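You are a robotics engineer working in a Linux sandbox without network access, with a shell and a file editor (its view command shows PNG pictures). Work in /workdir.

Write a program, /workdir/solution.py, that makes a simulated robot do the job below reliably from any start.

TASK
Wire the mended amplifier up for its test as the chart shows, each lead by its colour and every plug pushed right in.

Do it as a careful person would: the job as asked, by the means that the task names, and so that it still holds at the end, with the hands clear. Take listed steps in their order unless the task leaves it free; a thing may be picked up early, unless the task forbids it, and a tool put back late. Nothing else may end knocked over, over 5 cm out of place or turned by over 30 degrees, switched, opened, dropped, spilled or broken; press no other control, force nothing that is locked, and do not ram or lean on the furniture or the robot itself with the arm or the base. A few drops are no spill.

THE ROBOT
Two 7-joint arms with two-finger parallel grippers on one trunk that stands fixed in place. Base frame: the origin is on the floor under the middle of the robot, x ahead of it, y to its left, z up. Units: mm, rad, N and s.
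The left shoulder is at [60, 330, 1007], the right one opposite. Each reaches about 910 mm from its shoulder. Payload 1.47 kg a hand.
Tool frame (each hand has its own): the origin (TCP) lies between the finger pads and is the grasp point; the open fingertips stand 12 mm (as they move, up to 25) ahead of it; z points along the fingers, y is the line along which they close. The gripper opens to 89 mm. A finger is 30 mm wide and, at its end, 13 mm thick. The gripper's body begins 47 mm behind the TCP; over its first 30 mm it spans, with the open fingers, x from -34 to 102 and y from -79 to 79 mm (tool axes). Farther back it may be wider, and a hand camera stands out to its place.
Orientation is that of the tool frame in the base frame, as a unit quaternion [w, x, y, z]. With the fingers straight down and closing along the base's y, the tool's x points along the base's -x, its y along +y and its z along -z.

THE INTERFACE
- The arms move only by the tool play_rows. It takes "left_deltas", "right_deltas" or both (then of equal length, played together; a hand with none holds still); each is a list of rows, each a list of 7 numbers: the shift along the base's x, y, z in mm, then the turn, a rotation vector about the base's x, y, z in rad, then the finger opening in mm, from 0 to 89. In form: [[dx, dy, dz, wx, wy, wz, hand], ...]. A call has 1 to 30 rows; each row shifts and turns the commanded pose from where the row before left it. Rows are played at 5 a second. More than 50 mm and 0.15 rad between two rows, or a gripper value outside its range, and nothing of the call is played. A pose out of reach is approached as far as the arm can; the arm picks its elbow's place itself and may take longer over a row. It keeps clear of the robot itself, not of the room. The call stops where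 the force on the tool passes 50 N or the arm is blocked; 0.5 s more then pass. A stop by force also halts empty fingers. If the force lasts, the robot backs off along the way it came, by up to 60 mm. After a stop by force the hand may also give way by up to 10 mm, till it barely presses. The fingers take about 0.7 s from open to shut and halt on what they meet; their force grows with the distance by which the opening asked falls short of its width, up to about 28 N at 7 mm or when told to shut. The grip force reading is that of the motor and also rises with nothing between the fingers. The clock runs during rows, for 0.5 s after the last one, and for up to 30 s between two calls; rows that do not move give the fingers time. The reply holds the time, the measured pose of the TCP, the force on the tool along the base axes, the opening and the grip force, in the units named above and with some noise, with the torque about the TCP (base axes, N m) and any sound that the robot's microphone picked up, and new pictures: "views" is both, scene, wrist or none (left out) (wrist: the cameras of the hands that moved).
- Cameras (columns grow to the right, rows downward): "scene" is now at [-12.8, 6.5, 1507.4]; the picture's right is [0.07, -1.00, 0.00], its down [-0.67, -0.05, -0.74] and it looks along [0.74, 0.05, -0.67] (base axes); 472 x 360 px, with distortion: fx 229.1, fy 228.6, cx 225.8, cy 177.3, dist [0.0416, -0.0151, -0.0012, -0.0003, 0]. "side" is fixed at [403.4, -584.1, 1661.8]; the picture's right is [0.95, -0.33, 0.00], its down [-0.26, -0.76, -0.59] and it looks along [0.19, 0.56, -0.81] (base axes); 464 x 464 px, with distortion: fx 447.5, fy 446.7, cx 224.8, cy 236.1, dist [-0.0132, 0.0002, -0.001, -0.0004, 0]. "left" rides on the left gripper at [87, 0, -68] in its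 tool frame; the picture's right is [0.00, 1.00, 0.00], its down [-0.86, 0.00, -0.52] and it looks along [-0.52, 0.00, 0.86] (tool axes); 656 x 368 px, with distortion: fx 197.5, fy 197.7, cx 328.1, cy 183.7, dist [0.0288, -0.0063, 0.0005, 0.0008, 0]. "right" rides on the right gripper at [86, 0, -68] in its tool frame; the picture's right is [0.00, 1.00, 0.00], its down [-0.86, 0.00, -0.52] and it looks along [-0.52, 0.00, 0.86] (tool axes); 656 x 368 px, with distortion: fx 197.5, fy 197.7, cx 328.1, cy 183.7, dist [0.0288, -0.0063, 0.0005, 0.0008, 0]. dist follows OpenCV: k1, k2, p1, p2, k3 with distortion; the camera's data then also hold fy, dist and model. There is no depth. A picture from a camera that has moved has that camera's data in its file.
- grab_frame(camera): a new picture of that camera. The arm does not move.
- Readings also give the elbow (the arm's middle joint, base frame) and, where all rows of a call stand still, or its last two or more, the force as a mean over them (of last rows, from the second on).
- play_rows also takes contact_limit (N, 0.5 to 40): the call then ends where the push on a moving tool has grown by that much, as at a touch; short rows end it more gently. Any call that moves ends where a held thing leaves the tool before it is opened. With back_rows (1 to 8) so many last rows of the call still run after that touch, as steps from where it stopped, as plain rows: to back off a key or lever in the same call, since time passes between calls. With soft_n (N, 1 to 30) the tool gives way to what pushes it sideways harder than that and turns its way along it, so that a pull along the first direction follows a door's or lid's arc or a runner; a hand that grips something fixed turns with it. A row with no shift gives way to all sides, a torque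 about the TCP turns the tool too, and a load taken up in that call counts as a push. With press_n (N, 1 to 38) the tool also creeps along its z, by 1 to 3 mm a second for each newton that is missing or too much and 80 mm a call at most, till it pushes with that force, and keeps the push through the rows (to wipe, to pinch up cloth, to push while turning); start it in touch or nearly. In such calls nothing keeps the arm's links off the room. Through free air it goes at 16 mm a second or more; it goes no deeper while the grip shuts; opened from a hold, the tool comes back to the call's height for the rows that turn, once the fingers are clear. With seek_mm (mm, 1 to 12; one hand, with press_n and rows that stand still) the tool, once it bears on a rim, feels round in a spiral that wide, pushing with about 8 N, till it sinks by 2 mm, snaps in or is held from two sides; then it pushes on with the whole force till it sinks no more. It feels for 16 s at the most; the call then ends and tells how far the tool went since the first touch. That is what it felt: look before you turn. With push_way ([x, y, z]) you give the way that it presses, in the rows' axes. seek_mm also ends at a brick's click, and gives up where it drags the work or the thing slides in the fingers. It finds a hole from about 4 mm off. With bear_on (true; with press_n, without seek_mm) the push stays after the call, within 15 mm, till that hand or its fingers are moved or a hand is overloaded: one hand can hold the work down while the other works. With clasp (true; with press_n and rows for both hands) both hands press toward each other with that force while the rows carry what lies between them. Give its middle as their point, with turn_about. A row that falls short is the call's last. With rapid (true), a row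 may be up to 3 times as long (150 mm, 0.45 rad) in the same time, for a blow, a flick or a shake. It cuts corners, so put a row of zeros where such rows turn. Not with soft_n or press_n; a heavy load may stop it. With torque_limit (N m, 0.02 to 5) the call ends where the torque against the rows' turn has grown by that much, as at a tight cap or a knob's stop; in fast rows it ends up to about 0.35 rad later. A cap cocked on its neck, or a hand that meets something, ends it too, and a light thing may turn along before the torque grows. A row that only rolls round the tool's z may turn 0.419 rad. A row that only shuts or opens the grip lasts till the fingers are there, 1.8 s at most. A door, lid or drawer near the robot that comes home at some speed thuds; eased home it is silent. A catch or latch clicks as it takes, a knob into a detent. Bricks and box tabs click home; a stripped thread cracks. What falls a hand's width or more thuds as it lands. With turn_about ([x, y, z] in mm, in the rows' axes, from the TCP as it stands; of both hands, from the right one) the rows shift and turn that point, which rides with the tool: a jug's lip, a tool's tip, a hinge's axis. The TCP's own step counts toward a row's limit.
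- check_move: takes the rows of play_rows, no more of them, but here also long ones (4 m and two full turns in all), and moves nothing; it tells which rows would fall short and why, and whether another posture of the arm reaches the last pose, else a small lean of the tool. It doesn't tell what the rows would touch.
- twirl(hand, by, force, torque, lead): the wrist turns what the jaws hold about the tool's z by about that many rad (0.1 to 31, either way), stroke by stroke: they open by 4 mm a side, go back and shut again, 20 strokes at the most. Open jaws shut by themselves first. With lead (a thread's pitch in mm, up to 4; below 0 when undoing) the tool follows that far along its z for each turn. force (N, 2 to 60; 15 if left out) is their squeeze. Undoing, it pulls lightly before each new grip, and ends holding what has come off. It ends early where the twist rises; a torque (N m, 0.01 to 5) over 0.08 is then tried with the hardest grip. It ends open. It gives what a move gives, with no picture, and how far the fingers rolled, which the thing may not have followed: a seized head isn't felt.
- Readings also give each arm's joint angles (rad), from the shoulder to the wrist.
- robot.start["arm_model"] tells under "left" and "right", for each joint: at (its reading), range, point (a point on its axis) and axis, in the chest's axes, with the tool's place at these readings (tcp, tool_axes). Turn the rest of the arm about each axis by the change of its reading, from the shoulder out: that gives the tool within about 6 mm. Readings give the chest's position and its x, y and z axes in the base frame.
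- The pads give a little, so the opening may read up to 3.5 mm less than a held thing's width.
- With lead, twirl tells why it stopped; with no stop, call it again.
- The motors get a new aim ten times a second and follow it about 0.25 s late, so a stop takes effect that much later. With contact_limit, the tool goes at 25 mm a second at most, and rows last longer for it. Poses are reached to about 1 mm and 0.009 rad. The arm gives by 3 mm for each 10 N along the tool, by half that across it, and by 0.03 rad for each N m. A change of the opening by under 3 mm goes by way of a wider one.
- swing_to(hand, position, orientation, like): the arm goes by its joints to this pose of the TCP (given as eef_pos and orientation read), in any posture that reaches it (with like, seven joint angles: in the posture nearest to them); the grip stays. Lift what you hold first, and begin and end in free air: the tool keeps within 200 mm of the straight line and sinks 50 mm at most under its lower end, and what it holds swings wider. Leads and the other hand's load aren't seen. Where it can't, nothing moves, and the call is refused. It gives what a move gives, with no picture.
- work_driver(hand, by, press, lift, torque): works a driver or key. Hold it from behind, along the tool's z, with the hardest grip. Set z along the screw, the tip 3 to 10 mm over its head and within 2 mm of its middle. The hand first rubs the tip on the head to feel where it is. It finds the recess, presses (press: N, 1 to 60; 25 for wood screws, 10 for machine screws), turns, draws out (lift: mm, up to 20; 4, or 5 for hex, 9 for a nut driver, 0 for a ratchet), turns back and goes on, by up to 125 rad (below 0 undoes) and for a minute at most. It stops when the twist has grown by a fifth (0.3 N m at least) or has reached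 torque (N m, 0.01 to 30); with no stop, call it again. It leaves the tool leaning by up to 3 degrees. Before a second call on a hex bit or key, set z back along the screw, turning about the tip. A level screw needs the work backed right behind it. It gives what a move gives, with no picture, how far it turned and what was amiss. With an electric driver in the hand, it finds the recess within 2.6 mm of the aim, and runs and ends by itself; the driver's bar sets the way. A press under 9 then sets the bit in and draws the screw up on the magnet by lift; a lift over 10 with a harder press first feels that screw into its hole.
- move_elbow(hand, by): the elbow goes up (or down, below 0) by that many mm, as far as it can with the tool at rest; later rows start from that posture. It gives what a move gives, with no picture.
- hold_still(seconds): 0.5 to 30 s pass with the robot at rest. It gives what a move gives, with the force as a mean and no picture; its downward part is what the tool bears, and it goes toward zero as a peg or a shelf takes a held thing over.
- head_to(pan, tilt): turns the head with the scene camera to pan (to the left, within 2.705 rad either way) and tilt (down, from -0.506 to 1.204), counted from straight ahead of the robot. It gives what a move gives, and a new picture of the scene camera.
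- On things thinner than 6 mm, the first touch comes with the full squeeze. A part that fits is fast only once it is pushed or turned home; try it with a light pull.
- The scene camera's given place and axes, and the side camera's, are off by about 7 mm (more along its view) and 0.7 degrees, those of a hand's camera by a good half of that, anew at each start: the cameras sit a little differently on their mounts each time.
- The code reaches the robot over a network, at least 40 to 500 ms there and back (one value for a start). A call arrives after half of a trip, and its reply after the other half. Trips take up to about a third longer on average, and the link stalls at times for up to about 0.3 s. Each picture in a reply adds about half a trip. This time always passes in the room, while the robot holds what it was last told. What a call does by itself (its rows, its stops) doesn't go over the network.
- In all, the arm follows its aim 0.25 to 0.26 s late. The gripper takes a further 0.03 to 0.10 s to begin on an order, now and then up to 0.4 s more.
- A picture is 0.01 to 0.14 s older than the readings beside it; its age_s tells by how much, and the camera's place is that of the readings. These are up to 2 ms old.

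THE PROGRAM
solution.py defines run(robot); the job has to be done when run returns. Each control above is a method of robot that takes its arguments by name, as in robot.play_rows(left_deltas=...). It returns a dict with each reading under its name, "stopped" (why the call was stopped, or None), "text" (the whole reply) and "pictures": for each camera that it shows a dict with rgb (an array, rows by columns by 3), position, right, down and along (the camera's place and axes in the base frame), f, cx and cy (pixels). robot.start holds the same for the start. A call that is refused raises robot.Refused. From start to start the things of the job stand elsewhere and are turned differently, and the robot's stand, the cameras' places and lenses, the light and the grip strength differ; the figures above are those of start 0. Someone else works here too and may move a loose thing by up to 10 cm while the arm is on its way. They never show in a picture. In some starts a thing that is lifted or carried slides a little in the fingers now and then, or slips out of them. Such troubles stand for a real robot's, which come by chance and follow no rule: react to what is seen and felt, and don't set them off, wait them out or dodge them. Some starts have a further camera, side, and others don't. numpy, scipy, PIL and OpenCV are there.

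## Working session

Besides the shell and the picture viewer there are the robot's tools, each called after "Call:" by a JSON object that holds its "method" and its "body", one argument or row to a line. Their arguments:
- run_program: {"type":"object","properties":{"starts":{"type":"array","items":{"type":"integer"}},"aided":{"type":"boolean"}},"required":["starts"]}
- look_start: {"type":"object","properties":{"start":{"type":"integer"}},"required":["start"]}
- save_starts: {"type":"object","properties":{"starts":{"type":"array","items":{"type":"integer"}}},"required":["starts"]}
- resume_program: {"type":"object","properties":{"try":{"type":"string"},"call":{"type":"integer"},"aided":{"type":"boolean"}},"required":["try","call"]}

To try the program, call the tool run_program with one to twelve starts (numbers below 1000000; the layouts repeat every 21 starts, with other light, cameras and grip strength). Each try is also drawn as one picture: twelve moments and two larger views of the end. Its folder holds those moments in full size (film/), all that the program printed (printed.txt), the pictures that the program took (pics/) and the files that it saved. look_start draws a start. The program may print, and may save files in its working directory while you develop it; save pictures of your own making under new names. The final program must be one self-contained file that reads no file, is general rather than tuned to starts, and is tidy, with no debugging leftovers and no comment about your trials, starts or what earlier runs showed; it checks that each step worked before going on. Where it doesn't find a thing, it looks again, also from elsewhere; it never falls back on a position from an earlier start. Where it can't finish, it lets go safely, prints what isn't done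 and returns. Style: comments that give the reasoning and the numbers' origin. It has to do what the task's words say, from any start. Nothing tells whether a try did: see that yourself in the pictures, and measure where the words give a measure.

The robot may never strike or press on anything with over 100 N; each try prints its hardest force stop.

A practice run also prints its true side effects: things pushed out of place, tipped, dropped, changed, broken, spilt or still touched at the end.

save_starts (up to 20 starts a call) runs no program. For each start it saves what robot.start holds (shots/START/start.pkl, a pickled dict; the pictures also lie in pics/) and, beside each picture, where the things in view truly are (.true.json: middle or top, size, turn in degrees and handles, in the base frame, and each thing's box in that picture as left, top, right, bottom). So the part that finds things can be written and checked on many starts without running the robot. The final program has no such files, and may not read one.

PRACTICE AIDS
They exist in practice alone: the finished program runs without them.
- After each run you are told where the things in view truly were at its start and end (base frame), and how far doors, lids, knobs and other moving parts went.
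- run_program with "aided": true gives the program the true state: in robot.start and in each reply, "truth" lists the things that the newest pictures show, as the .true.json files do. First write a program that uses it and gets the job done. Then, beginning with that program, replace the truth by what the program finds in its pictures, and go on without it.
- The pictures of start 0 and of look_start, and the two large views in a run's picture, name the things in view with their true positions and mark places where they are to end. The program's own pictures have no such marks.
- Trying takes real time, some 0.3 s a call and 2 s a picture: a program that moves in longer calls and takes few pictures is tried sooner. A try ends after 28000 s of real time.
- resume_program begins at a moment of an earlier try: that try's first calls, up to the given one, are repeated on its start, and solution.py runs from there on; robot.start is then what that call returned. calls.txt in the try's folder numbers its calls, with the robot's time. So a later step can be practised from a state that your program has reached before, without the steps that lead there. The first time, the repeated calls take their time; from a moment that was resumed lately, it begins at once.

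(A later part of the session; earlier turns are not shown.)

```bash
cd /workdir; cat src/f_wire.py
```

```text
# ---------------------------------------------------------------- handling a lead

# A plug is taken across its body and stood up by tipping the hand. The fingers lean 8 degrees
# toward the pin, so that the hand later slopes down to the socket and clears the cases.
GRIP_ANGLE = 8.0
GRIP_BACK = 20.0  # The pads' middle behind the shoulder: their edge stays 5 mm off the case.
# Styles of grip, as (lean toward the pin, pads' middle behind the shoulder). Only the square one
# serves at a socket. The others get at a plug that lies far off or by a case, to move it; in
# each the pads' low corner still takes 8 mm or more of the 27 mm body below its axis.
SQUARE = (GRIP_ANGLE, GRIP_BACK)
ODD_STYLES = ((0, 20), (0, 10), (-12, 20), (-12, 10), (-12, 2), (-24, 20), (-24, 14), (-32, 14),
              (12, 8), (24, 10), (32, 12))
FINGER_TIP = 25.0  # Ahead of the TCP when the fingers are nearly shut.
NARROW = 22.0  # Opening round a lying plug: 5 mm to spare on either side.
SLIM = 18.0  # Opening at a socket: the fingers then pass between neighbours 30 mm away.
ON_PLUG = (9.5, 13.2)  # The opening read on one 11 mm plug. A cable gives 3 mm, both over 14.
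HANG = 400.0  # A lead hangs 370 mm down from the hand.
STRIP = -105.0  # The middle of the free strip between the cases and the bench's front edge.


class Grip:
    """A way for an arm to take a lying plug, with the hand facing along it or, flipped, against it."""

    def __init__(self, arm, plug, style, flipped=False):
        self.arm, self.plug, self.style = arm, plug, style
        toward = max(style[0] - plug.dip, 0) if style == SQUARE else style[0]
        self.yaw, self.lean = (plug.yaw + 180, -toward) if flipped else (plug.yaw, toward)
        self.pads = plug.shoulder - style[1] * plug.axis
        self.corner = 15 * abs(np.sin(np.radians(toward)))  # How far a pad's low corner is under its middle.

    def place(self, top):
        """The TCP's place when the fingertips are down on the bench, or well past a raised plug."""
        fingers = tool_axes(self.yaw, self.lean)[:, 2]
        depth = (self.pads[2] - top - self.corner) / -fingers[2]
        return self.pads + (min(depth, 2 * PLUG_RADIUS) - FINGER_TIP) * fingers


class Hold:
    """How a plug lies in the fingers: its shoulder in the hand's frame, and the angle by which
    its pin points out of the plane of the fingertips."""

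    def __init__(self, shoulder, angle):
        self.shoulder, self.angle = shoulder, angle
        self.axis = vec(-np.cos(np.radians(angle)), 0, np.sin(np.radians(angle)))

    @classmethod
    def squarely(cls, angle, depth):
        """The usual hold, with the fingertips `depth` mm past the plug's axis."""
        rise = np.radians(angle)
        return cls(vec(-GRIP_BACK * np.cos(rise), 0, FINGER_TIP - depth + GRIP_BACK * np.sin(rise)), angle)


STANDING = Hold.squarely(12.0, 7.0)


def hand_points(place, yaw, lean):
    """Points all over the hand, with its fingers nearly shut."""
    boxes = [np.stack(np.meshgrid(*np.linspace(low, high, 5).T), -1) for low, high in gripper_boxes(NARROW)]
    return place + np.reshape(boxes, (-1, 3)) @ tool_axes(yaw, lean).T


def others(colour):
    return [other for other in COLOURS if other != colour]


class Handler(Lookout):
    """Finds, takes, carries and lays down the leads."""

    def __init__(self, robot):
        super().__init__(robot)
        self.filled = {}  # The colour of the plug in each socket.
        self.doubted = set()  # The sockets whose plugs may have been lifted a little since they went in.
        self.tried = []  # The grips on the lead at hand since its last plug went in.
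        self.landings = []  # Where in the strip its free end has been laid down so far.
        self.troubles = {}  # What last went wrong with each lead.
        self.hold = STANDING

    def plugged(self, colour):
        """A socket in which this lead is plugged, or None."""
        return next((name for name in self.filled if self.filled[name] == colour), None)

    def room(self, place, yaw, lean):
        """The gap between the hand and the nearest case or standing plug."""
        local = self.bench.local(hand_points(place, yaw, lean))
        boxes = [((CASE_FRONT, right, -10), (CASE_BACK, left, height)) for left, right, height in CASES.values()]
        boxes += [(LAYOUT[name] - (6, 6, 0), LAYOUT[name] + (6, 6, 40)) for name in self.filled]
        return min(np.linalg.norm(np.maximum(np.maximum(np.array(low) - local, local - high), 0), axis=-1).min()
                   for low, high in boxes)

    def grip_cost(self, grip):
        """How awkward a grip is. The unit is a mm^2 of other leads under the fingers or on the
        plug, of which a crossing cable gives 50. Scant reach or room, a doubtful plug and
        earlier tries at the same place add to that."""
        plug, pose = grip.plug, (grip.place(self.bench.top), grip.yaw, grip.lean)
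        spare, room = grip.arm.spare(*pose), self.room(*pose)
        if spare < 6 or room < 2:
            return np.inf
        clutter = self.clutter(others(plug.colour), plug.middle, plug.yaw, 24, 12)
        clutter += sum(self.clutter(COLOURS, grip.pads + aside * heading(plug.yaw + 90), plug.yaw, 20, 7)
                       for aside in (19, -19))
        repeats = sum(600 if old.style == grip.style else 200
                      for old in self.tried if norm(old.plug.middle - plug.middle) < 20)
        return clutter + max(0, 50 - spare) + 3 * max(0, 15 - room) + 300 * max(0, 0.9 - plug.score) + repeats

    # ---- taking a plug up

    def find(self, colour):
        """The loose plugs of a lead: it is sought where it was last seen, then along the bench."""
        last = self.last_seen[colour]
        stations = [self.bench.place((back, left, 0)) for back, left in
                    ((-90, 0), (-90, 200), (-90, -200), (0, 420), (0, -420))]
        doubtful = []
        for place in [last] + sorted(stations, key=lambda station: norm(station - last)):
            plugs = self.look_at(place).plugs(colour, 0.65)
            print(colour, "look", self.bench.local(place)[:2], plugs)  # DEBUG
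            if plugs and plugs[0].score > 0.8:
                self.last_seen[colour] = plugs[0].middle
                return [plug for plug in plugs if plug.score > 0.75]
            doubtful += plugs
        return distinct(doubtful)

    def measure(self, grip):
        """Measure a plug from close by. Two pictures from either side of it give its height
        and dip too, for a springy cable often props up its end."""
        arm, plug = self.use(grip.arm.hand), grip.plug

        def hover(aside, yaw, lean):
            # The plug is kept 14 degrees off the fingers' direction; they hide what lies beyond 38.
            camera = vec(*plug.middle[:2], self.bench.top + 185) + aside * heading(plug.yaw + 90)
            camera -= 180 * np.tan(np.radians(lean + 14)) * heading(yaw)
            return camera - tool_axes(yaw, lean) @ CAMERA, yaw, lean

        ways = [(grip.yaw, lean) for lean in (0, -12, 12, -25)] + [(arm.easy_yaw(plug.middle), -25)]
        way = max(ways, key=lambda way: min(20, *(arm.spare(*hover(aside, *way)) for aside in (45, -45))))
        arm.grip, looks = NARROW, []
        self.travel(arm, *hover(45, *way))
        looks.append(Look(arm.picture(), self.bench))
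        if not arm.go(hover(-45, *way), rest=2):
            raise Trouble("the arm did not get to its place")
        looks.append(Look(arm.picture(), self.bench))
        # From afar, a plug that is partly covered may have been seen the wrong way round.
        # A near tie goes the way that was seen first.
        guesses = [Plug(plug.colour, plug.middle + UP * lift, plug.yaw + turned, dip)
                   for turned in (0, 180) for lift, dip in ((0, 0), (4, 14), (9, 28))]
        seen = max((guess.fitted(looks) for guess in guesses),
                   key=lambda fit: fit.score + 0.08 * (fit.axis @ plug.axis > 0))
        print("   measured", seen, "low", round(seen.lowest() - self.bench.top, 1))  # DEBUG
        least = 0.45 if plug.colour == "black" else 0.6  # Its gleam and its shadow cost a black plug up to 0.35.
        if seen.score < least or norm(seen.middle - plug.middle) > 20:
            raise Trouble("the plug is not where it was seen")
        if seen.lowest() - self.bench.top < 2:  # It lies on the bench; a dip within the fit's error is none.
            seen = Plug(seen.colour, seen.middle, seen.yaw, seen.dip * (abs(seen.dip) > 3.5), seen.score)
            lowered = seen.middle - UP * (seen.lowest() - self.bench.top)
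            seen = Plug(seen.colour, lowered, seen.yaw, seen.dip, seen.score)
        return seen

    def reach_down(self, grip):
        """Set the fingertips on the bench; slowly at the end, for a plug may lie under one."""
        arm, place = grip.arm, grip.place(self.bench.top)
        stops = [(place + 45 * UP, grip.yaw, grip.lean), (place + 18 * UP, None, None)]
        if abs(wrap(grip.yaw - arm.yaw)) > 30:  # A wide turn is made up high, where it sweeps nothing along.
            stops.insert(0, (vec(*place[:2], arm.position[2]), grip.yaw, None))
        if not arm.go(*stops, step=20, rest=2):
            raise Trouble("the hand did not get down to the bench")
        arm.shift(place - 1.5 * UP - arm.pose[0], step=1.8, contact_limit=3)

    def take(self, grip):
        """Grip a lying plug and note how it sits in the fingers."""
        arm, plug = grip.arm, grip.plug
        self.reach_down(grip)
        position, axes = arm.pose
        # Fingers that stop short stand on another lead. A shallow grip will still do to move the plug.
        past_axis = plug.middle[2] - (position + FINGER_TIP * axes[:, 2])[2] + grip.corner
        width = arm.set_grip(0.0) if past_axis > (3 if grip.style == SQUARE else 0.5) else NARROW
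        position, axes = arm.pose
        pin = axes.T @ plug.axis
        self.hold = Hold(axes.T @ (plug.shoulder - position) * (1, 0, 1), np.degrees(np.arctan2(pin[2], -pin[0])))
        print(f"   take: past {past_axis:.1f} width {width} shoulder {self.hold.shoulder} angle {self.hold.angle:.1f}")  # DEBUG
        if not ON_PLUG[0] < width < ON_PLUG[1]:
            self.let_go(arm)
            raise Trouble("the fingers did not close on one plug")

    def let_go(self, arm):
        arm.set_grip(NARROW)
        arm.shift(70 * UP, step=20)

    def carry(self, arm, *stops, step=25.0, roughly=False, **options):
        """Move with a plug in the hand. Going roughly, it may fall short where reach is scant."""
        arrived = arm.go(*stops, step=step, **options) or roughly and not arm.reply["stopped"]
        if not arrived or arm.read("grip_width") < ON_PLUG[0]:
            print("   carry:", arm.reply["stopped"], arm.read("grip_width"))  # DEBUG
            self.doubted.update(self.filled)  # Its lead may have been caught in the others.
            raise Trouble("the plug was not carried to its place")

    # ---- moving a lead to a better place

    def resting_places(self, arm, colour, anchor, lean, height):
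        """Bare places for the held plug, from which the arm can take it squarely: for each its
        cost, the hand's place at this height above it, and the hand's yaw."""
        bench, flipped = self.bench, abs(self.hold.angle) > 90
        for back, left in itertools.product((-130, -110, -80, -40, 10), range(-480, 481, 30)):
            middle = bench.place((back, left, PLUG_RADIUS))
            if not 90 < norm((middle - anchor)[:2]) < 230:
                continue
            # The cable trails behind, and turns the plug to point away from where it came.
            plug = Plug(colour, middle, bearing(middle - anchor), score=1.0)
            yaw = plug.yaw + 180 * flipped
            over = vec(*(plug.shoulder - tool_axes(yaw, lean) @ self.hold.shoulder)[:2], height)
            turning = np.linspace((arm.yaw, arm.lean), (arm.wound(over, yaw), lean), 6)
            spare = min(arm.spare(over, *way) for way in turning)
            if self.room(vec(*over[:2], bench.top + FINGER_TIP), yaw, lean) > 2:
                grips = Grip(arm, plug, SQUARE), Grip(arm, plug, (-lean if flipped else lean, GRIP_BACK), flipped)
                cost = sum(min(self.grip_cost(grip), 1000) for grip in grips) + 5 * max(0, 30 - spare)
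                cost += self.clutter(COLOURS, middle, plug.yaw, 60, 45) / 4 + norm(middle - arm.position) / 5
                yield cost, over, yaw

    def put_down(self, arm, colour):
        """Lay the held plug down. The lead may be caught on the way, so the hand stops at a light pull."""
        bench, socket = self.bench, self.plugged(colour)
        anchor = bench.socket(socket) if socket else arm.position + arm.axes @ self.hold.shoulder
        lean = wrap(self.hold.angle + 180 * (abs(self.hold.angle) > 90))
        height = max(arm.position[2], bench.top + (130 if socket or arm.lean < -45 else 90))
        best = min(self.resting_places(arm, colour, anchor, lean, height), key=lambda place: place[0], default=None)
        if best and arm.go((vec(*arm.position[:2], height), None, None), step=5, contact_limit=6):
            _, over, yaw = best
            print("   put down", round(best[0]), bench.local(over), round(yaw))  # DEBUG
            drawn_out = vec(*anchor[:2], height) + 290 * heading(bearing(over - anchor))
            if socket and arm.spare(drawn_out, arm.yaw, arm.lean) > 10:  # Nearly its full length: that undoes a kink.
                arm.go((drawn_out, None, None), step=5, contact_limit=4)
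                print("   drawn out", bench.local(arm.position), arm.read("force"))  # DEBUG
            if arm.go((over, None, None), step=5, contact_limit=6):
                arm.go((over, yaw, lean))
        arm.go((vec(*arm.position[:2], bench.top + 20), None, max(arm.lean, -30)), step=4, contact_limit=4)
        self.last_seen[colour] = arm.position + arm.axes @ self.hold.shoulder
        self.let_go(arm)

    def withdraw(self, colour):
        """Lay down what a hand may still hold, and park it."""
        for hand in list(self.busy):
            arm = self.arms[hand]
            if arm.grip == 0 and arm.read("grip_width") > 1.5:
                self.put_down(arm, colour)
            self.park(arm)

    def cable_grips(self, colour):
        """Ways to take a lead by a straight piece of its cable, best a little behind a plug."""
        points = self.litter[colour]
        for point in points[self.bench.local(points)[:, 0] > -155][::12]:
            near = points[np.linalg.norm(points - point, axis=1) < 16]
            spreads, ways = np.linalg.eigh(np.cov(near.T)) if len(near) > 20 else ((0, 1, 1), None)
            if spreads[1] < 0.05 * spreads[2]:
                astray = abs(norm(point - self.last_seen[colour]) - 65)
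                for arm, turned, lean in itertools.product(self.arms.values(), (0, 180), (0, -15)):
                    piece = Plug(colour, near.mean(0), bearing(ways[:, 2]) + turned, score=1.0)
                    grip = Grip(arm, piece, (lean, GRIP_BACK))
< truncated lines 258-481 >
... # DEBUG
        self.hold = Hold(self.hold.shoulder + self.tip(arm, name)[2] * self.hold.axis, self.hold.angle)

    def sweep(self, arm, name, path):
        """Draw the pin along a path. It is then lifted, so that it holds no cable over the socket."""
        arm.go(*(self.over(name, *point) for point in path), step=5, contact_limit=5)
        if arm.reply["stopped"]: print("   sweep stopped", self.tip(arm, name), arm.read("force"))  # DEBUG
        lifted = arm.position + max(0, 10 - self.tip(arm, name)[2]) * UP
        self.carry(arm, (lifted, None, None), self.over(name, 0, 0, 10), self.over(name, 0, 0, 5), step=6, rest=2)

    def enter(self, arm, name):
        """Put the pin into a socket; if it meets the rim, feel round for the hole."""
        off = self.tip(arm, name)
        arm.shift(-off * (1, 1, 0), rest=1)
        arm.shift((-10 - off[2]) * UP, step=1.5, contact_limit=5)
        print(f"   entry: off {off} left {self.proud(arm, name):.1f} F {np.array(arm.read('force'))}")  # DEBUG
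        if self.proud(arm, name) > ENTERED:
            arm.play(arm.still(2), press_n=12, seek_mm=6, push_way=[0, 0, -1])
            arm.aim_here()
            print("   seek:", self.tip(arm, name) + 15 * UP, arm.snapped)  # DEBUG
        return self.proud(arm, name) <= ENTERED

    def push(self, arm, name):
        """Push the plug down. Its spring takes up to 15 N; beyond 20 N it slides in the fingers.
        Under load the arm gives askew, which would jam the pin, so each step also yields to
        what pushes the hand sideways."""
        step = -UP * np.clip(self.proud(arm, name) + 7, 7, 12)
        trace = []  # DEBUG
        for _ in range(6):
            if not arm.shift(step, step=3.0, rest=2):
                break
            force = np.array(arm.read("force"))
            trace.append(f"{force} {self.proud(arm, name):.1f}{'*' * arm.snapped}")  # DEBUG
            wanted = 16.0 if arm.snapped and self.proud(arm, name) < HOME / 2 else 20.0
            if force[2] > wanted - 2.5 and norm(force[:2]) < 0.5 * force[2]:
                break
            step = np.clip(vec(0.2, 0.15, 0.7) * (force - wanted * UP), -7, 4)  # The arm's give, mm per N.
        # A third of the load stays on; with none, the arm's friction may leave it pulling the plug up.
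        arm.shift(0.7 * (arm.pose[0] - arm.position), rest=2)
        print(f"   push: snap {arm.snapped} proud {self.proud(arm, name):.1f} F {arm.read('force')[2]} w {arm.read('grip_width')}", *trace)  # DEBUG

    def take_standing(self, arm, name, proud):
        """Take a fresh, square hold of a plug that stands in a socket."""
        seat, yaw, lean = self.socket_pose(STANDING, name)
        arm.set_grip(SLIM)
        arm.go((seat + (proud + 1) * UP, yaw, lean), step=10, rest=2)
        width = arm.set_grip(0.0)
        if width <= ON_PLUG[0]:
            self.filled.pop(name, None)
        if not ON_PLUG[0] < width < ON_PLUG[1]:
            self.back_away(arm)
            raise Trouble("the fingers did not close on a plug in the socket")
        self.hold = STANDING

    def back_away(self, arm):
        """Let go of a standing plug and leave to the front, under the loops of cable."""
        forward = -heading(self.bench.yaw)
        arm.set_grip(SLIM)
        arm.shift(8 * UP + 45 * forward, step=12)
        arm.shift(30 * UP + 110 * forward, step=25)

    def insert(self, arm, name, other_end):
        """Plug in what the hand holds. A plug is home when its spring is heard to snap and its
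        shoulder is down on the case. A cable under the shoulder stops it 2 to 5 mm short."""
        self.approach(arm, name)
        for path in sweeps(1 if self.bench.local(other_end)[1] > LAYOUT[name][1] else -1):
            self.gauge(arm, name)
            self.sweep(arm, name, path)
            arm.snapped = False
            if self.enter(arm, name):
                self.push(arm, name)
                if arm.snapped and abs(self.proud(arm, name)) < HOME:
                    return self.back_away(arm)
                # It may also have slid or turned in the fingers. Let go, the socket holds it upright.
                self.take_standing(arm, name, max(self.proud(arm, name), 2.0))
            self.pull_out(arm, name)
        raise Trouble("the plug did not go in")

    def pull_out(self, arm, name):
        self.filled.pop(name, None)
        self.doubted.update(other for other in self.filled if norm(LAYOUT[other] - LAYOUT[name]) < 65)
        popped = arm.popped  # This pop is meant, and no sign of harm to another plug.
        self.carry(arm, (arm.position + (12 - self.tip(arm, name)[2]) * UP, None, None), step=3)
        arm.popped = popped
        self.carry(arm, self.over(name, -12, 0, 10), step=6)

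    def take_plugged(self, name):
        """Go to a plug that was left in a socket and take hold of it."""
        arm = self.use(min(HANDS, key=lambda hand: self.socket_cost(self.arms[hand], name)))
        seat, yaw, lean = self.socket_pose(STANDING, name)
        forward, arm.grip = -heading(self.bench.yaw), SLIM
        self.travel(arm, seat + 40 * UP + 150 * forward, yaw, lean)
        arm.go((seat + 8 * UP + (45 + LAYOUT[name][0]) * forward, None, None), step=20)
        if LAYOUT[name][0] > 0:
            arm.raise_wrist()
        self.take_standing(arm, name, 0.0)
        return arm

    def press_again(self, name):
        """Push a plug that was left in a socket until it sinks no more. The fingers have 5 mm to go."""
        arm = self.take_plugged(name)
        for _ in range(3):
            before = self.proud(arm, name)
            self.push(arm, name)
            print("   pressed again", name, round(before - self.proud(arm, name), 1))  # DEBUG
            if before - self.proud(arm, name) < 3:
                break
            self.take_standing(arm, name, 0.0)
        self.back_away(arm)

    def unplug(self, name):
        """Pull a plug out again and lay it down; first one that bars the way to it."""
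        name = self.barring(name) or name
        print("   unplug", name)  # DEBUG
        colour = self.filled[name]
        try:
            arm = self.take_plugged(name)
            self.pull_out(arm, name)
        finally:
            self.withdraw(colour)


# ---------------------------------------------------------------- the job

DETOUR = 400  # The cost of moving a plug to a better place before it is plugged in.


class Job(Plugger):
    """Decides what is done next."""

    def __init__(self, robot):
        super().__init__(robot)
        self.steps = dict.fromkeys(COLOURS, 0)

    def free_sockets(self, colour):
        """The sockets that a lead still lacks: a rear one first, else the one nearer the middle."""
        return sorted((name for name in self.chart[colour] if name not in self.filled),
                      key=lambda name: (-LAYOUT[name][0], abs(LAYOUT[name][1])))

    def choose(self, plugs, arms, free):
        """The best grip on one of these plugs, with its cost. A square grip leads on to the
        first of the free sockets; the odd ones only move the plug."""
        options = []
        for plug, arm in itertools.product(plugs, arms):
            onward = self.socket_cost(arm, free[0])
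            if len(free) == 2:
                onward += self.trail_spot(arm, plug.colour, *free)[0] / 5
            options.append((onward, Grip(arm, plug, SQUARE)))
            options += [(DETOUR + abs(style[0]) + GRIP_BACK - style[1], Grip(arm, plug, style, flipped))
                        for style in ODD_STYLES for flipped in (False, True)]
        return min(((cost + self.grip_cost(grip), grip) for cost, grip in options),
                   key=lambda option: option[0], default=(np.inf, None))

    def plug_in(self, arm, colour):
        """Bring the held plug to its socket and push it home."""
        free, plugged = self.free_sockets(colour), self.plugged(colour)
        self.forget(colour, arm.position, np.inf)
        if plugged:
            self.throw_back(arm, plugged, free[0])
        else:
            self.trail(arm, colour, *free)
        self.insert(arm, free[0], self.bench.socket(plugged) if plugged else self.last_seen[colour])
        self.filled[free[0]] = colour
        self.tried.clear()
        print("   DONE", free[0])  # DEBUG

    def rearrange(self, colour, rival):
        """Move a lead whose plugs are hard to take: they may lie too close to another lead or to
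        a case, or out of sight. Returns False if taking a plug, at the cost `rival`, is still best.
        With one end in, the surest way is to pull that out and let the other come down anew."""
        socket = self.plugged(colour)
        anew = DETOUR + 150 * len(self.landings) if socket and not self.barring(socket) else np.inf
        tugging, grip = min(self.cable_grips(colour), key=lambda option: option[0], default=(np.inf, None))
        tugging += DETOUR + 100 * len(self.tried) + 200 * bool(socket)
        print("   rearrange", round(rival, 0), "tug", round(tugging, 0), "anew", anew)  # DEBUG
        if anew < min(tugging, rival):
            arm = self.take_plugged(socket)
            self.pull_out(arm, socket)
            if rival == np.inf:  # A plug that hangs over the bench's edge is drawn up from beyond that edge.
                self.carry(arm, (self.bench.place((-200, LAYOUT[socket][1], 150)), None, -45), step=15, roughly=True)
            if len(self.landings) > 1:
                self.straighten(arm, colour)
            self.plug_in(arm, colour)
        elif socket and min(tugging, rival) > 1300:
            self.unplug(socket)
        elif tugging < rival:
            self.tug(grip)
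        elif rival == np.inf:
            raise Lost("no part of it can be taken")
        else:
            return False
        return True

    def advance(self, colour):
        """One step with a lead: plug one end in, or at least put it where that can be done."""
        plugs = self.find(colour)
        free = self.free_sockets(colour)
        cost, grip = self.choose(plugs, self.arms.values(), free)
        if cost > DETOUR + 100 and self.rearrange(colour, cost):
            return
        arm = grip.arm
        print(f"   {arm.hand} takes {grip.plug} cost {cost:.0f} style {grip.style} yaw {wrap(grip.yaw):.0f}")  # DEBUG
        try:
            cost, grip = self.choose([self.measure(grip)], [arm], free)
        finally:
            self.tried.append(grip)
        print(f"   now cost {cost:.0f} style {grip.style} yaw {wrap(grip.yaw):.0f}")  # DEBUG
        if cost == np.inf:
            raise Trouble("there is no room to take the plug")
        if grip.style == SQUARE and self.barring(free[0]):  # Work is undone only for a plug that can be had.
            self.tried.pop()
            return self.unplug(self.barring(free[0]))
        self.take(grip)
        if grip.style != SQUARE:
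            self.forget(colour, grip.plug.middle, 45)
            return self.put_down(arm, colour)
        if len(free) == 2 and self.coiled(colour):
            self.straighten(arm, colour)
        self.plug_in(arm, colour)

    def wire(self, colour):
        """Plug both ends of a lead in. That takes two steps if all goes well. A lead is given up
        after 30 in all, as more handling would only put the others at risk."""
        self.tried.clear()
        self.landings.clear()
        for _ in range(min(20, 30 - self.steps[colour])):
            if not self.free_sockets(colour):
                return
            self.steps[colour] += 1
            try:
                self.advance(colour)
            except Trouble as trouble:
                print(f"TROUBLE {colour} lead: {trouble}")  # DEBUG
                self.troubles[colour] = str(trouble)
                if isinstance(trouble, Lost):
                    return
            finally:
                self.withdraw(colour)

    def order(self):
        """Leads with a rear socket come first, as plugs in front would bar the hand's way to it;
        among equals, those that lie in the strip, which the others need."""
        def rank(colour):
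            return (-max(LAYOUT[name][0] for name in self.chart[colour]),
                    abs(self.bench.local(self.last_seen[colour])[1]))
        return sorted(COLOURS, key=rank)

    def doubts(self):
        """The filled sockets that show bare, and all those whose plugs should be tried by hand:
        also where one may have been brushed, and every one if a plug was heard to pop out."""
        views = [self.look_at(self.bench.place((-50, left, 0))).view for left in (150, -120)]
        bare = {name for name in self.filled for view in views
                if find_socket(view, name, self.bench.socket(name), 2, rings_only=True) is not None}
        popped = any(arm.popped for arm in self.arms.values())
        print("check: bare", sorted(bare), "popped", popped, "doubted", len(self.doubted))  # DEBUG
        doubted = [name for name in self.filled if popped or name in bare | self.doubted]
        self.doubted.clear()
        for arm in self.arms.values():
            arm.popped = False
        return bare, doubted

    def check(self):
        """Make sure that the plugs are still in. True if all are, and none had to be touched."""
        bare, doubted = self.doubts()
        touched = [name for name in doubted if not self.barring(name)]
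        for name in touched:
            colour = self.filled[name]
            try:
                self.press_again(name)
                bare.discard(name)
            except Trouble as trouble:
                print(f"TROUBLE {name}: {trouble}")  # DEBUG
                self.troubles[colour] = str(trouble)
            finally:
                self.withdraw(colour)
        for name in bare:
            self.filled.pop(name, None)
        return not touched and not self.missing()

    def missing(self):
        return [(colour, name) for colour in COLOURS for name in self.chart[colour] if name not in self.filled]


def run(robot):
    robot = Spy(robot)  # DEBUG
    job = Job(robot)
    try:
        job.survey()
        robot.keep(job)  # DEBUG
        for _ in range(4):  # A lead that holds out may be easier to take once the others are out of the way.
            for colour in job.order():
                job.wire(colour)
            if job.check():
                break
    except Trouble as trouble:
        print(f"Stopped: {trouble}.")
    except Exception:  # DEBUG
        import traceback; print('CRASH', traceback.format_exc())  # DEBUG
    for hand in list(job.busy):
        job.park(job.arms[hand])
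    if not job.chart:
        print("Not done: no lead is plugged in.")
        return
    for colour, name in job.missing():
        print(f"Not done: the {colour} lead is not in {name} ({job.troubles.get(colour, 'it was not got to')}).")
    if not job.missing():
        print("All seven leads are plugged in as the chart shows.")
    robot.save()  # DEBUG
```

```bash
cd /workdir; sed -n 255,485p src/f_wire.py
```

```text
                for arm, turned, lean in itertools.product(self.arms.values(), (0, 180), (0, -15)):
                    piece = Plug(colour, near.mean(0), bearing(ways[:, 2]) + turned, score=1.0)
                    grip = Grip(arm, piece, (lean, GRIP_BACK))
                    yield self.grip_cost(grip) - 4 * lean + 2 * astray, grip

    def tug(self, grip):
        """Pull a lead into the open by its cable."""
        arm, piece = self.use(grip.arm.hand), grip.plug
        self.tried.append(grip)
        arm.grip = NARROW
        self.travel(arm, grip.place(self.bench.top) + 90 * UP, grip.yaw, grip.lean)
        self.reach_down(grip)
        if not 1.5 < arm.set_grip(0.0) < ON_PLUG[1]:
            self.let_go(arm)
            raise Trouble("the fingers did not close on the cable")
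        # This counts as a hold of the plug that hangs on the cable, ahead of the fingers or behind.
        to_plug = self.last_seen[piece.colour] - piece.middle
        way = 1 if to_plug @ piece.axis > 0 else -1
        self.hold = Hold(vec(-way * min(norm(to_plug) + 15, 110), 0, FINGER_TIP), grip.lean + 90 * (1 - way))
        self.forget(piece.colour, piece.middle, 150)
        self.put_down(arm, piece.colour)

    # ---- bringing a plug to its socket

    def trail_spot(self, arm, colour, first, second):
        """Where in the strip the lead's free plug is to come down, and at what cost: bare, and to
        one side of the first socket, so that it ends up along the strip with its cable behind it."""
        bench, options = self.bench, []
        for back, aside in itertools.product((-143, -135), (*range(-210, -100, 20), *range(110, 220, 20))):
            spot = vec(back, LAYOUT[first][1] + aside, 0)
            if arm.spare(bench.place(spot + (-45, 0, HANG)), bench.yaw + 180, -40) > 15:
                wrong_side = aside * (LAYOUT[second][1] - LAYOUT[first][1]) < 0
                landing = bench.place(spot + (25, -np.sign(aside) * 20, 0))
                repeats = sum(70 if norm(old - spot) < 25 else 30 * (abs(old[1] - spot[1]) < 120)
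                              for old in self.landings)
                options.append((self.clutter(others(colour), landing, bench.yaw, 45, 65) + repeats
                                + abs(back + 143) + abs(abs(aside) - 170) + 60 * wrong_side, spot))
        return min(options, key=lambda option: option[0], default=(np.inf, None))

    def hoist(self, arm, above):
        """Lift the whole lead clear of the others, and let it hang over a point of the bench.
        One that has been in a socket may be caught in other leads, so it is lifted with care."""
        bench, here = self.bench, self.bench.local(arm.position)
        self.carry(arm, (arm.position + 30 * UP, None, None),
                   (bench.place((here[0] - 30 * (here[0] > -50), here[1], max(135, here[2]))), None, None),
                   (bench.place((min(here[0], -60), here[1], 260)), bench.yaw + 180, -15),
                   (bench.place((STRIP, here[1], HANG)), None, -40),
                   roughly=True, **{"contact_limit": 8} if self.landings else {})
        self.carry(arm, (bench.place((STRIP, above[1] + np.clip(here[1] - above[1], -80, 80), HANG)), None, None),
                   (bench.place(above + HANG * UP), None, None), roughly=True)
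        arm.play(arm.still(30))  # The hanging end swings by some 80 mm; that dies away within 6 s.

    def trail(self, arm, colour, first, second):
        """Bring a lead's first plug toward its socket, and lay its free end down on the way."""
        bench = self.bench
        spot = self.trail_spot(arm, colour, first, second)[1]
        if spot is None:
            raise Trouble("the arm cannot lift the lead high enough there")
        side = np.sign(spot[1] - LAYOUT[first][1])
        print("   trail at", spot)  # DEBUG
        above = spot + (-45, 0, 0)  # The cable leaves the plug toward the back and hangs down behind it.
        self.hoist(arm, above)
        self.landings.append(spot)
        self.last_seen[colour] = bench.place(spot + (35, -side * 35, 0))
        self.carry(arm, (bench.place(above + (0, 0, HANG - 50)), None, None),
                   (bench.place(above + (0, -side * 90, 240)), None, None), roughly=True)
        # Going well past the socket draws the cable out. That swings its bow round to the side,
        # and keeps it from being pushed ahead of the plug and onto the socket.
        self.carry(arm, (bench.place((-160, LAYOUT[first][1] - side * 20, 150)), None, self.hold.angle - 90),
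                   (bench.place((-150, spot[1] - side * 220, 125)), None, None),
                   (bench.place((-150, spot[1] - side * 260, 125)), None, None), roughly=True)

    def coiled(self, colour):
        """Whether a loose lead lies within 105 mm of a plug; folded double it spans 150 mm or more."""
        spans = np.linalg.norm(self.litter[colour] - self.last_seen[colour], axis=1)
        print("   far share", round(np.sum((105 < spans) & (spans < 220)) / max(np.sum(spans < 220), 1), 2))  # DEBUG
        return np.sum((105 < spans) & (spans < 220)) < 0.1 * np.sum(spans < 220)

    def straighten(self, arm, colour):
        """Coils can make a lead too short to reach from its socket into the strip. So it is strung
        out along the strip, where the other hand takes the free plug and pulls the lead taut."""
        bench, side, hold = self.bench, SIDE[arm.hand], self.hold
        helper = next(other for other in self.arms.values() if other is not arm)

        def in_strip(left, height=0):
            return bench.place((STRIP - 10, left, height))

        start = min(range(-300, 301, 20), key=lambda left: abs(in_strip(left + 120 * side)[1]) / 4
                    + self.clutter(others(colour), in_strip(left + 70 * side), bench.yaw, 60, 130))
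        self.hoist(arm, vec(-165, start, 0))
        # A coiled lead spans only 140 mm, so the hand leans away to make room for the other one.
        self.carry(arm, (bench.place((-165, start, HANG - 50)), None, None),
                   (in_strip(start + 50 * side, 200), bench.yaw + 90 * side, -32),
                   (in_strip(start + 150 * side, 45), None, None),
                   (in_strip(start + 250 * side, 45), None, None), step=15, rest=2, roughly=True)
        self.busy.discard(arm.hand)
        try:
            plugs = self.look_at(in_strip(start + 50 * side), helper.hand).plugs(colour, 0.75)
            print("   straighten from", start, plugs, arm.position)  # DEBUG
            self.pull_taut(self.grip_beside(arm, helper, plugs), in_strip(start - 140 * side, 50))
            self.look_at(in_strip(start), helper.hand)  # DEBUG
        except Trouble as trouble:
            print("TROUBLE straighten:", trouble)  # DEBUG
            self.troubles[colour] = str(trouble)
        finally:
            self.withdraw(colour)
            self.busy.add(arm.hand)
            self.hold = hold

    def grip_beside(self, arm, helper, plugs):
        """The helper's grip on one of these plugs: well clear of the other hand, and then a deep one."""
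        taken, options = hand_points(arm.position, arm.yaw, arm.lean), []
        for way in itertools.product(plugs, ODD_STYLES, (False, True)):
            grip = Grip(helper, *way)
            gap = cdist(taken, hand_points(grip.place(self.bench.top), grip.yaw, grip.lean)).min()
            if gap > 25 and self.grip_cost(grip) < 200:
                options.append((min(gap, 55) + grip.style[1], grip))
        print("   beside", sorted((round(o[0]), o[1].style) for o in options)[-2:])  # DEBUG
        if not options:
            raise Trouble("there is no room for the second hand")
        return max(options, key=lambda option: option[0])[1]

    def pull_taut(self, grip, toward):
        """Take a plug and draw it away until its lead pulls back; coils give way at about 2 N."""
        arm = grip.arm
        arm.grip = NARROW
        self.travel(arm, grip.place(self.bench.top) + 90 * UP, grip.yaw, grip.lean)
        self.take(grip)
        back = heading(bearing(arm.position - toward))
        arm.go((arm.position + 25 * UP, None, None), (toward, None, None), step=3, contact_limit=4)
        print("   taut", arm.position, arm.read("force"), arm.reply["stopped"])  # DEBUG
        arm.shift(20 * back - 25 * UP, step=4, contact_limit=4)
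        self.let_go(arm)

    def throw_back(self, arm, first, second):
        """Bring a lead's second plug round from behind, so that the slack falls behind the sockets.
        The cable resists twisting, so the plug goes round on the side where it lay."""
        bench, here, goal = self.bench, self.bench.local(arm.position), LAYOUT[second]
        tie = LAYOUT[first] * (1, 1, 0)
        side = np.sign(here[1] - tie[1])
        yaw = bench.yaw + 180 + side * 45
        print("   throw back from", here, "side", side)  # DEBUG
        self.carry(arm, (bench.place((here[0] + 10, here[1] + 0.2 * (tie[1] - here[1]), 110)), None, None),
                   (bench.place((-50, tie[1] + side * 150, 200)), bench.yaw + 180, -20),
                   (bench.place((tie[0], tie[1] + side * 160, 220)), None, -30), roughly=True)
        for reach in range(200, 99, -10):  # 200 mm out and up take most of the cable's 320 mm.
            behind = bench.place(tie + reach * heading(side * 60) + 200 * UP)
            if arm.spare(behind, yaw, -30) > 10:
                break
        self.carry(arm, (behind, yaw, -30), (bench.place((tie[0] + 60, goal[1] + side * 70, 140)), None, None),
                   (bench.place((-40, goal[1], 130)), None, -45), roughly=True)


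# ---------------------------------------------------------------- at the sockets

ENTERED = 12.0  # A plug less proud than this has its 15 mm pin in the hole.
HOME = 0.65  # One that is right in is measured within 0.5 mm; its spring snaps at 1.5 mm.


def sweeps(toward):
    """Paths of the pin's tip that clear a socket of cables, one for each try, as (back, left, height)
    from its mouth. A loop springs back unless it is pushed the way that it leans, so they take
    turns: backward, forward off the case's edge, and to either side in front of the neighbours."""
    def backward(reach):
        return [(-12, 0, 1.5), (reach, 0, 1.5), (0, 0, 1.5)]

    def forward(reach):
        return [(-12, 0, 20), (12, 0, 20), (12, 0, 1.5), (-reach, 0, 1.5), (-reach, 0, 10)]

    def aside(side):
        return [(-12, 0, 7), (-18, -12 * side, 7), (-18, -12 * side, 1.5), (-18, 35 * side, 1.5)] + backward(22)

    return backward(13), forward(45), aside(toward), forward(75), aside(-toward)


def bars(front, rear):
    """Whether a plug in one socket keeps the hand, 90 mm wide at its fingers' links, from another."""
    return LAYOUT[front][0] < LAYOUT[rear][0] and abs(LAYOUT[front][1] - LAYOUT[rear][1]) < 45 + PLUG_RADIUS


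class Plugger(Handler):
    """Puts plugs into sockets and takes them out."""

    def socket_pose(self, hold, name):
        """Place, yaw and lean of the hand when the plug that it holds is home in a socket."""
        yaw, lean = self.bench.yaw + 180, hold.angle - 90
        return self.bench.socket(name) - tool_axes(yaw, lean) @ hold.shoulder, yaw, lean

    def socket_cost(self, arm, name):
        """How awkward a socket is for an arm; it grows as the arm has to cross the robot's middle."""
        across = -SIDE[arm.hand] * self.bench.socket(name)[1]
        spare = arm.spare(*self.socket_pose(Hold.squarely(GRIP_ANGLE, 3), name))
        return np.inf if spare < 20 or across > 230 else across / 3 + max(0, across - 130)

    def barring(self, name):
        """A socket whose plug is in the hand's way to this one, or None."""
        return next((other for other in self.filled if bars(other, name)), None)

    def tip(self, arm, name):
        """Where the tip of the held pin is, counted from a socket's mouth."""
        position, axes = arm.pose
        return position + axes @ (self.hold.shoulder + PIN_LENGTH * self.hold.axis) - self.bench.socket(name)

    def proud(self, arm, name):
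        """How far the held plug's shoulder is above a socket's mouth."""
        return self.tip(arm, name)[2] + PIN_LENGTH

    def over(self, name, back, left, height):
        """The pose of the hand that puts the pin's tip so far from a socket's mouth."""
        seat, yaw, lean = self.socket_pose(self.hold, name)
        return seat + about_z(self.bench.yaw) @ (back, left, PIN_LENGTH + height), yaw, lean

    def approach(self, arm, name):
        """Bring the pin to a socket from the front, low down. Loops of cable are thus shoved
        back; from above they would be pressed onto the socket."""
        before = -50 - LAYOUT[name][0]
        self.carry(arm, self.over(name, before, 0, 45))
        if LAYOUT[name][0] > 0:  # At a rear socket a low wrist would come down on the bench's edge.
            arm.raise_wrist()
        self.carry(arm, self.over(name, before, 0, 8))
        self.carry(arm, self.over(name, -12, 0, 8), step=10)

    def gauge(self, arm, name):
        """Touch the case with the pin, to learn just how far the plug sticks out of the fingers."""
        if arm.go(self.over(name, -12, 0, -10), step=1.3, contact_limit=3):
            raise Trouble("the pin did not meet the case")
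        print(f"   gauge {self.tip(arm, name)[2]:.1f} F {np.array(arm.read('force'))}")  # DEBUG
        self.hold = Hold(self.hold.shoulder + self.tip(arm, name)[2] * self.hold.axis, self.hold.angle)

    def sweep(self, arm, name, path):
        """Draw the pin along a path. It is then lifted, so that it holds no cable over the socket."""
```

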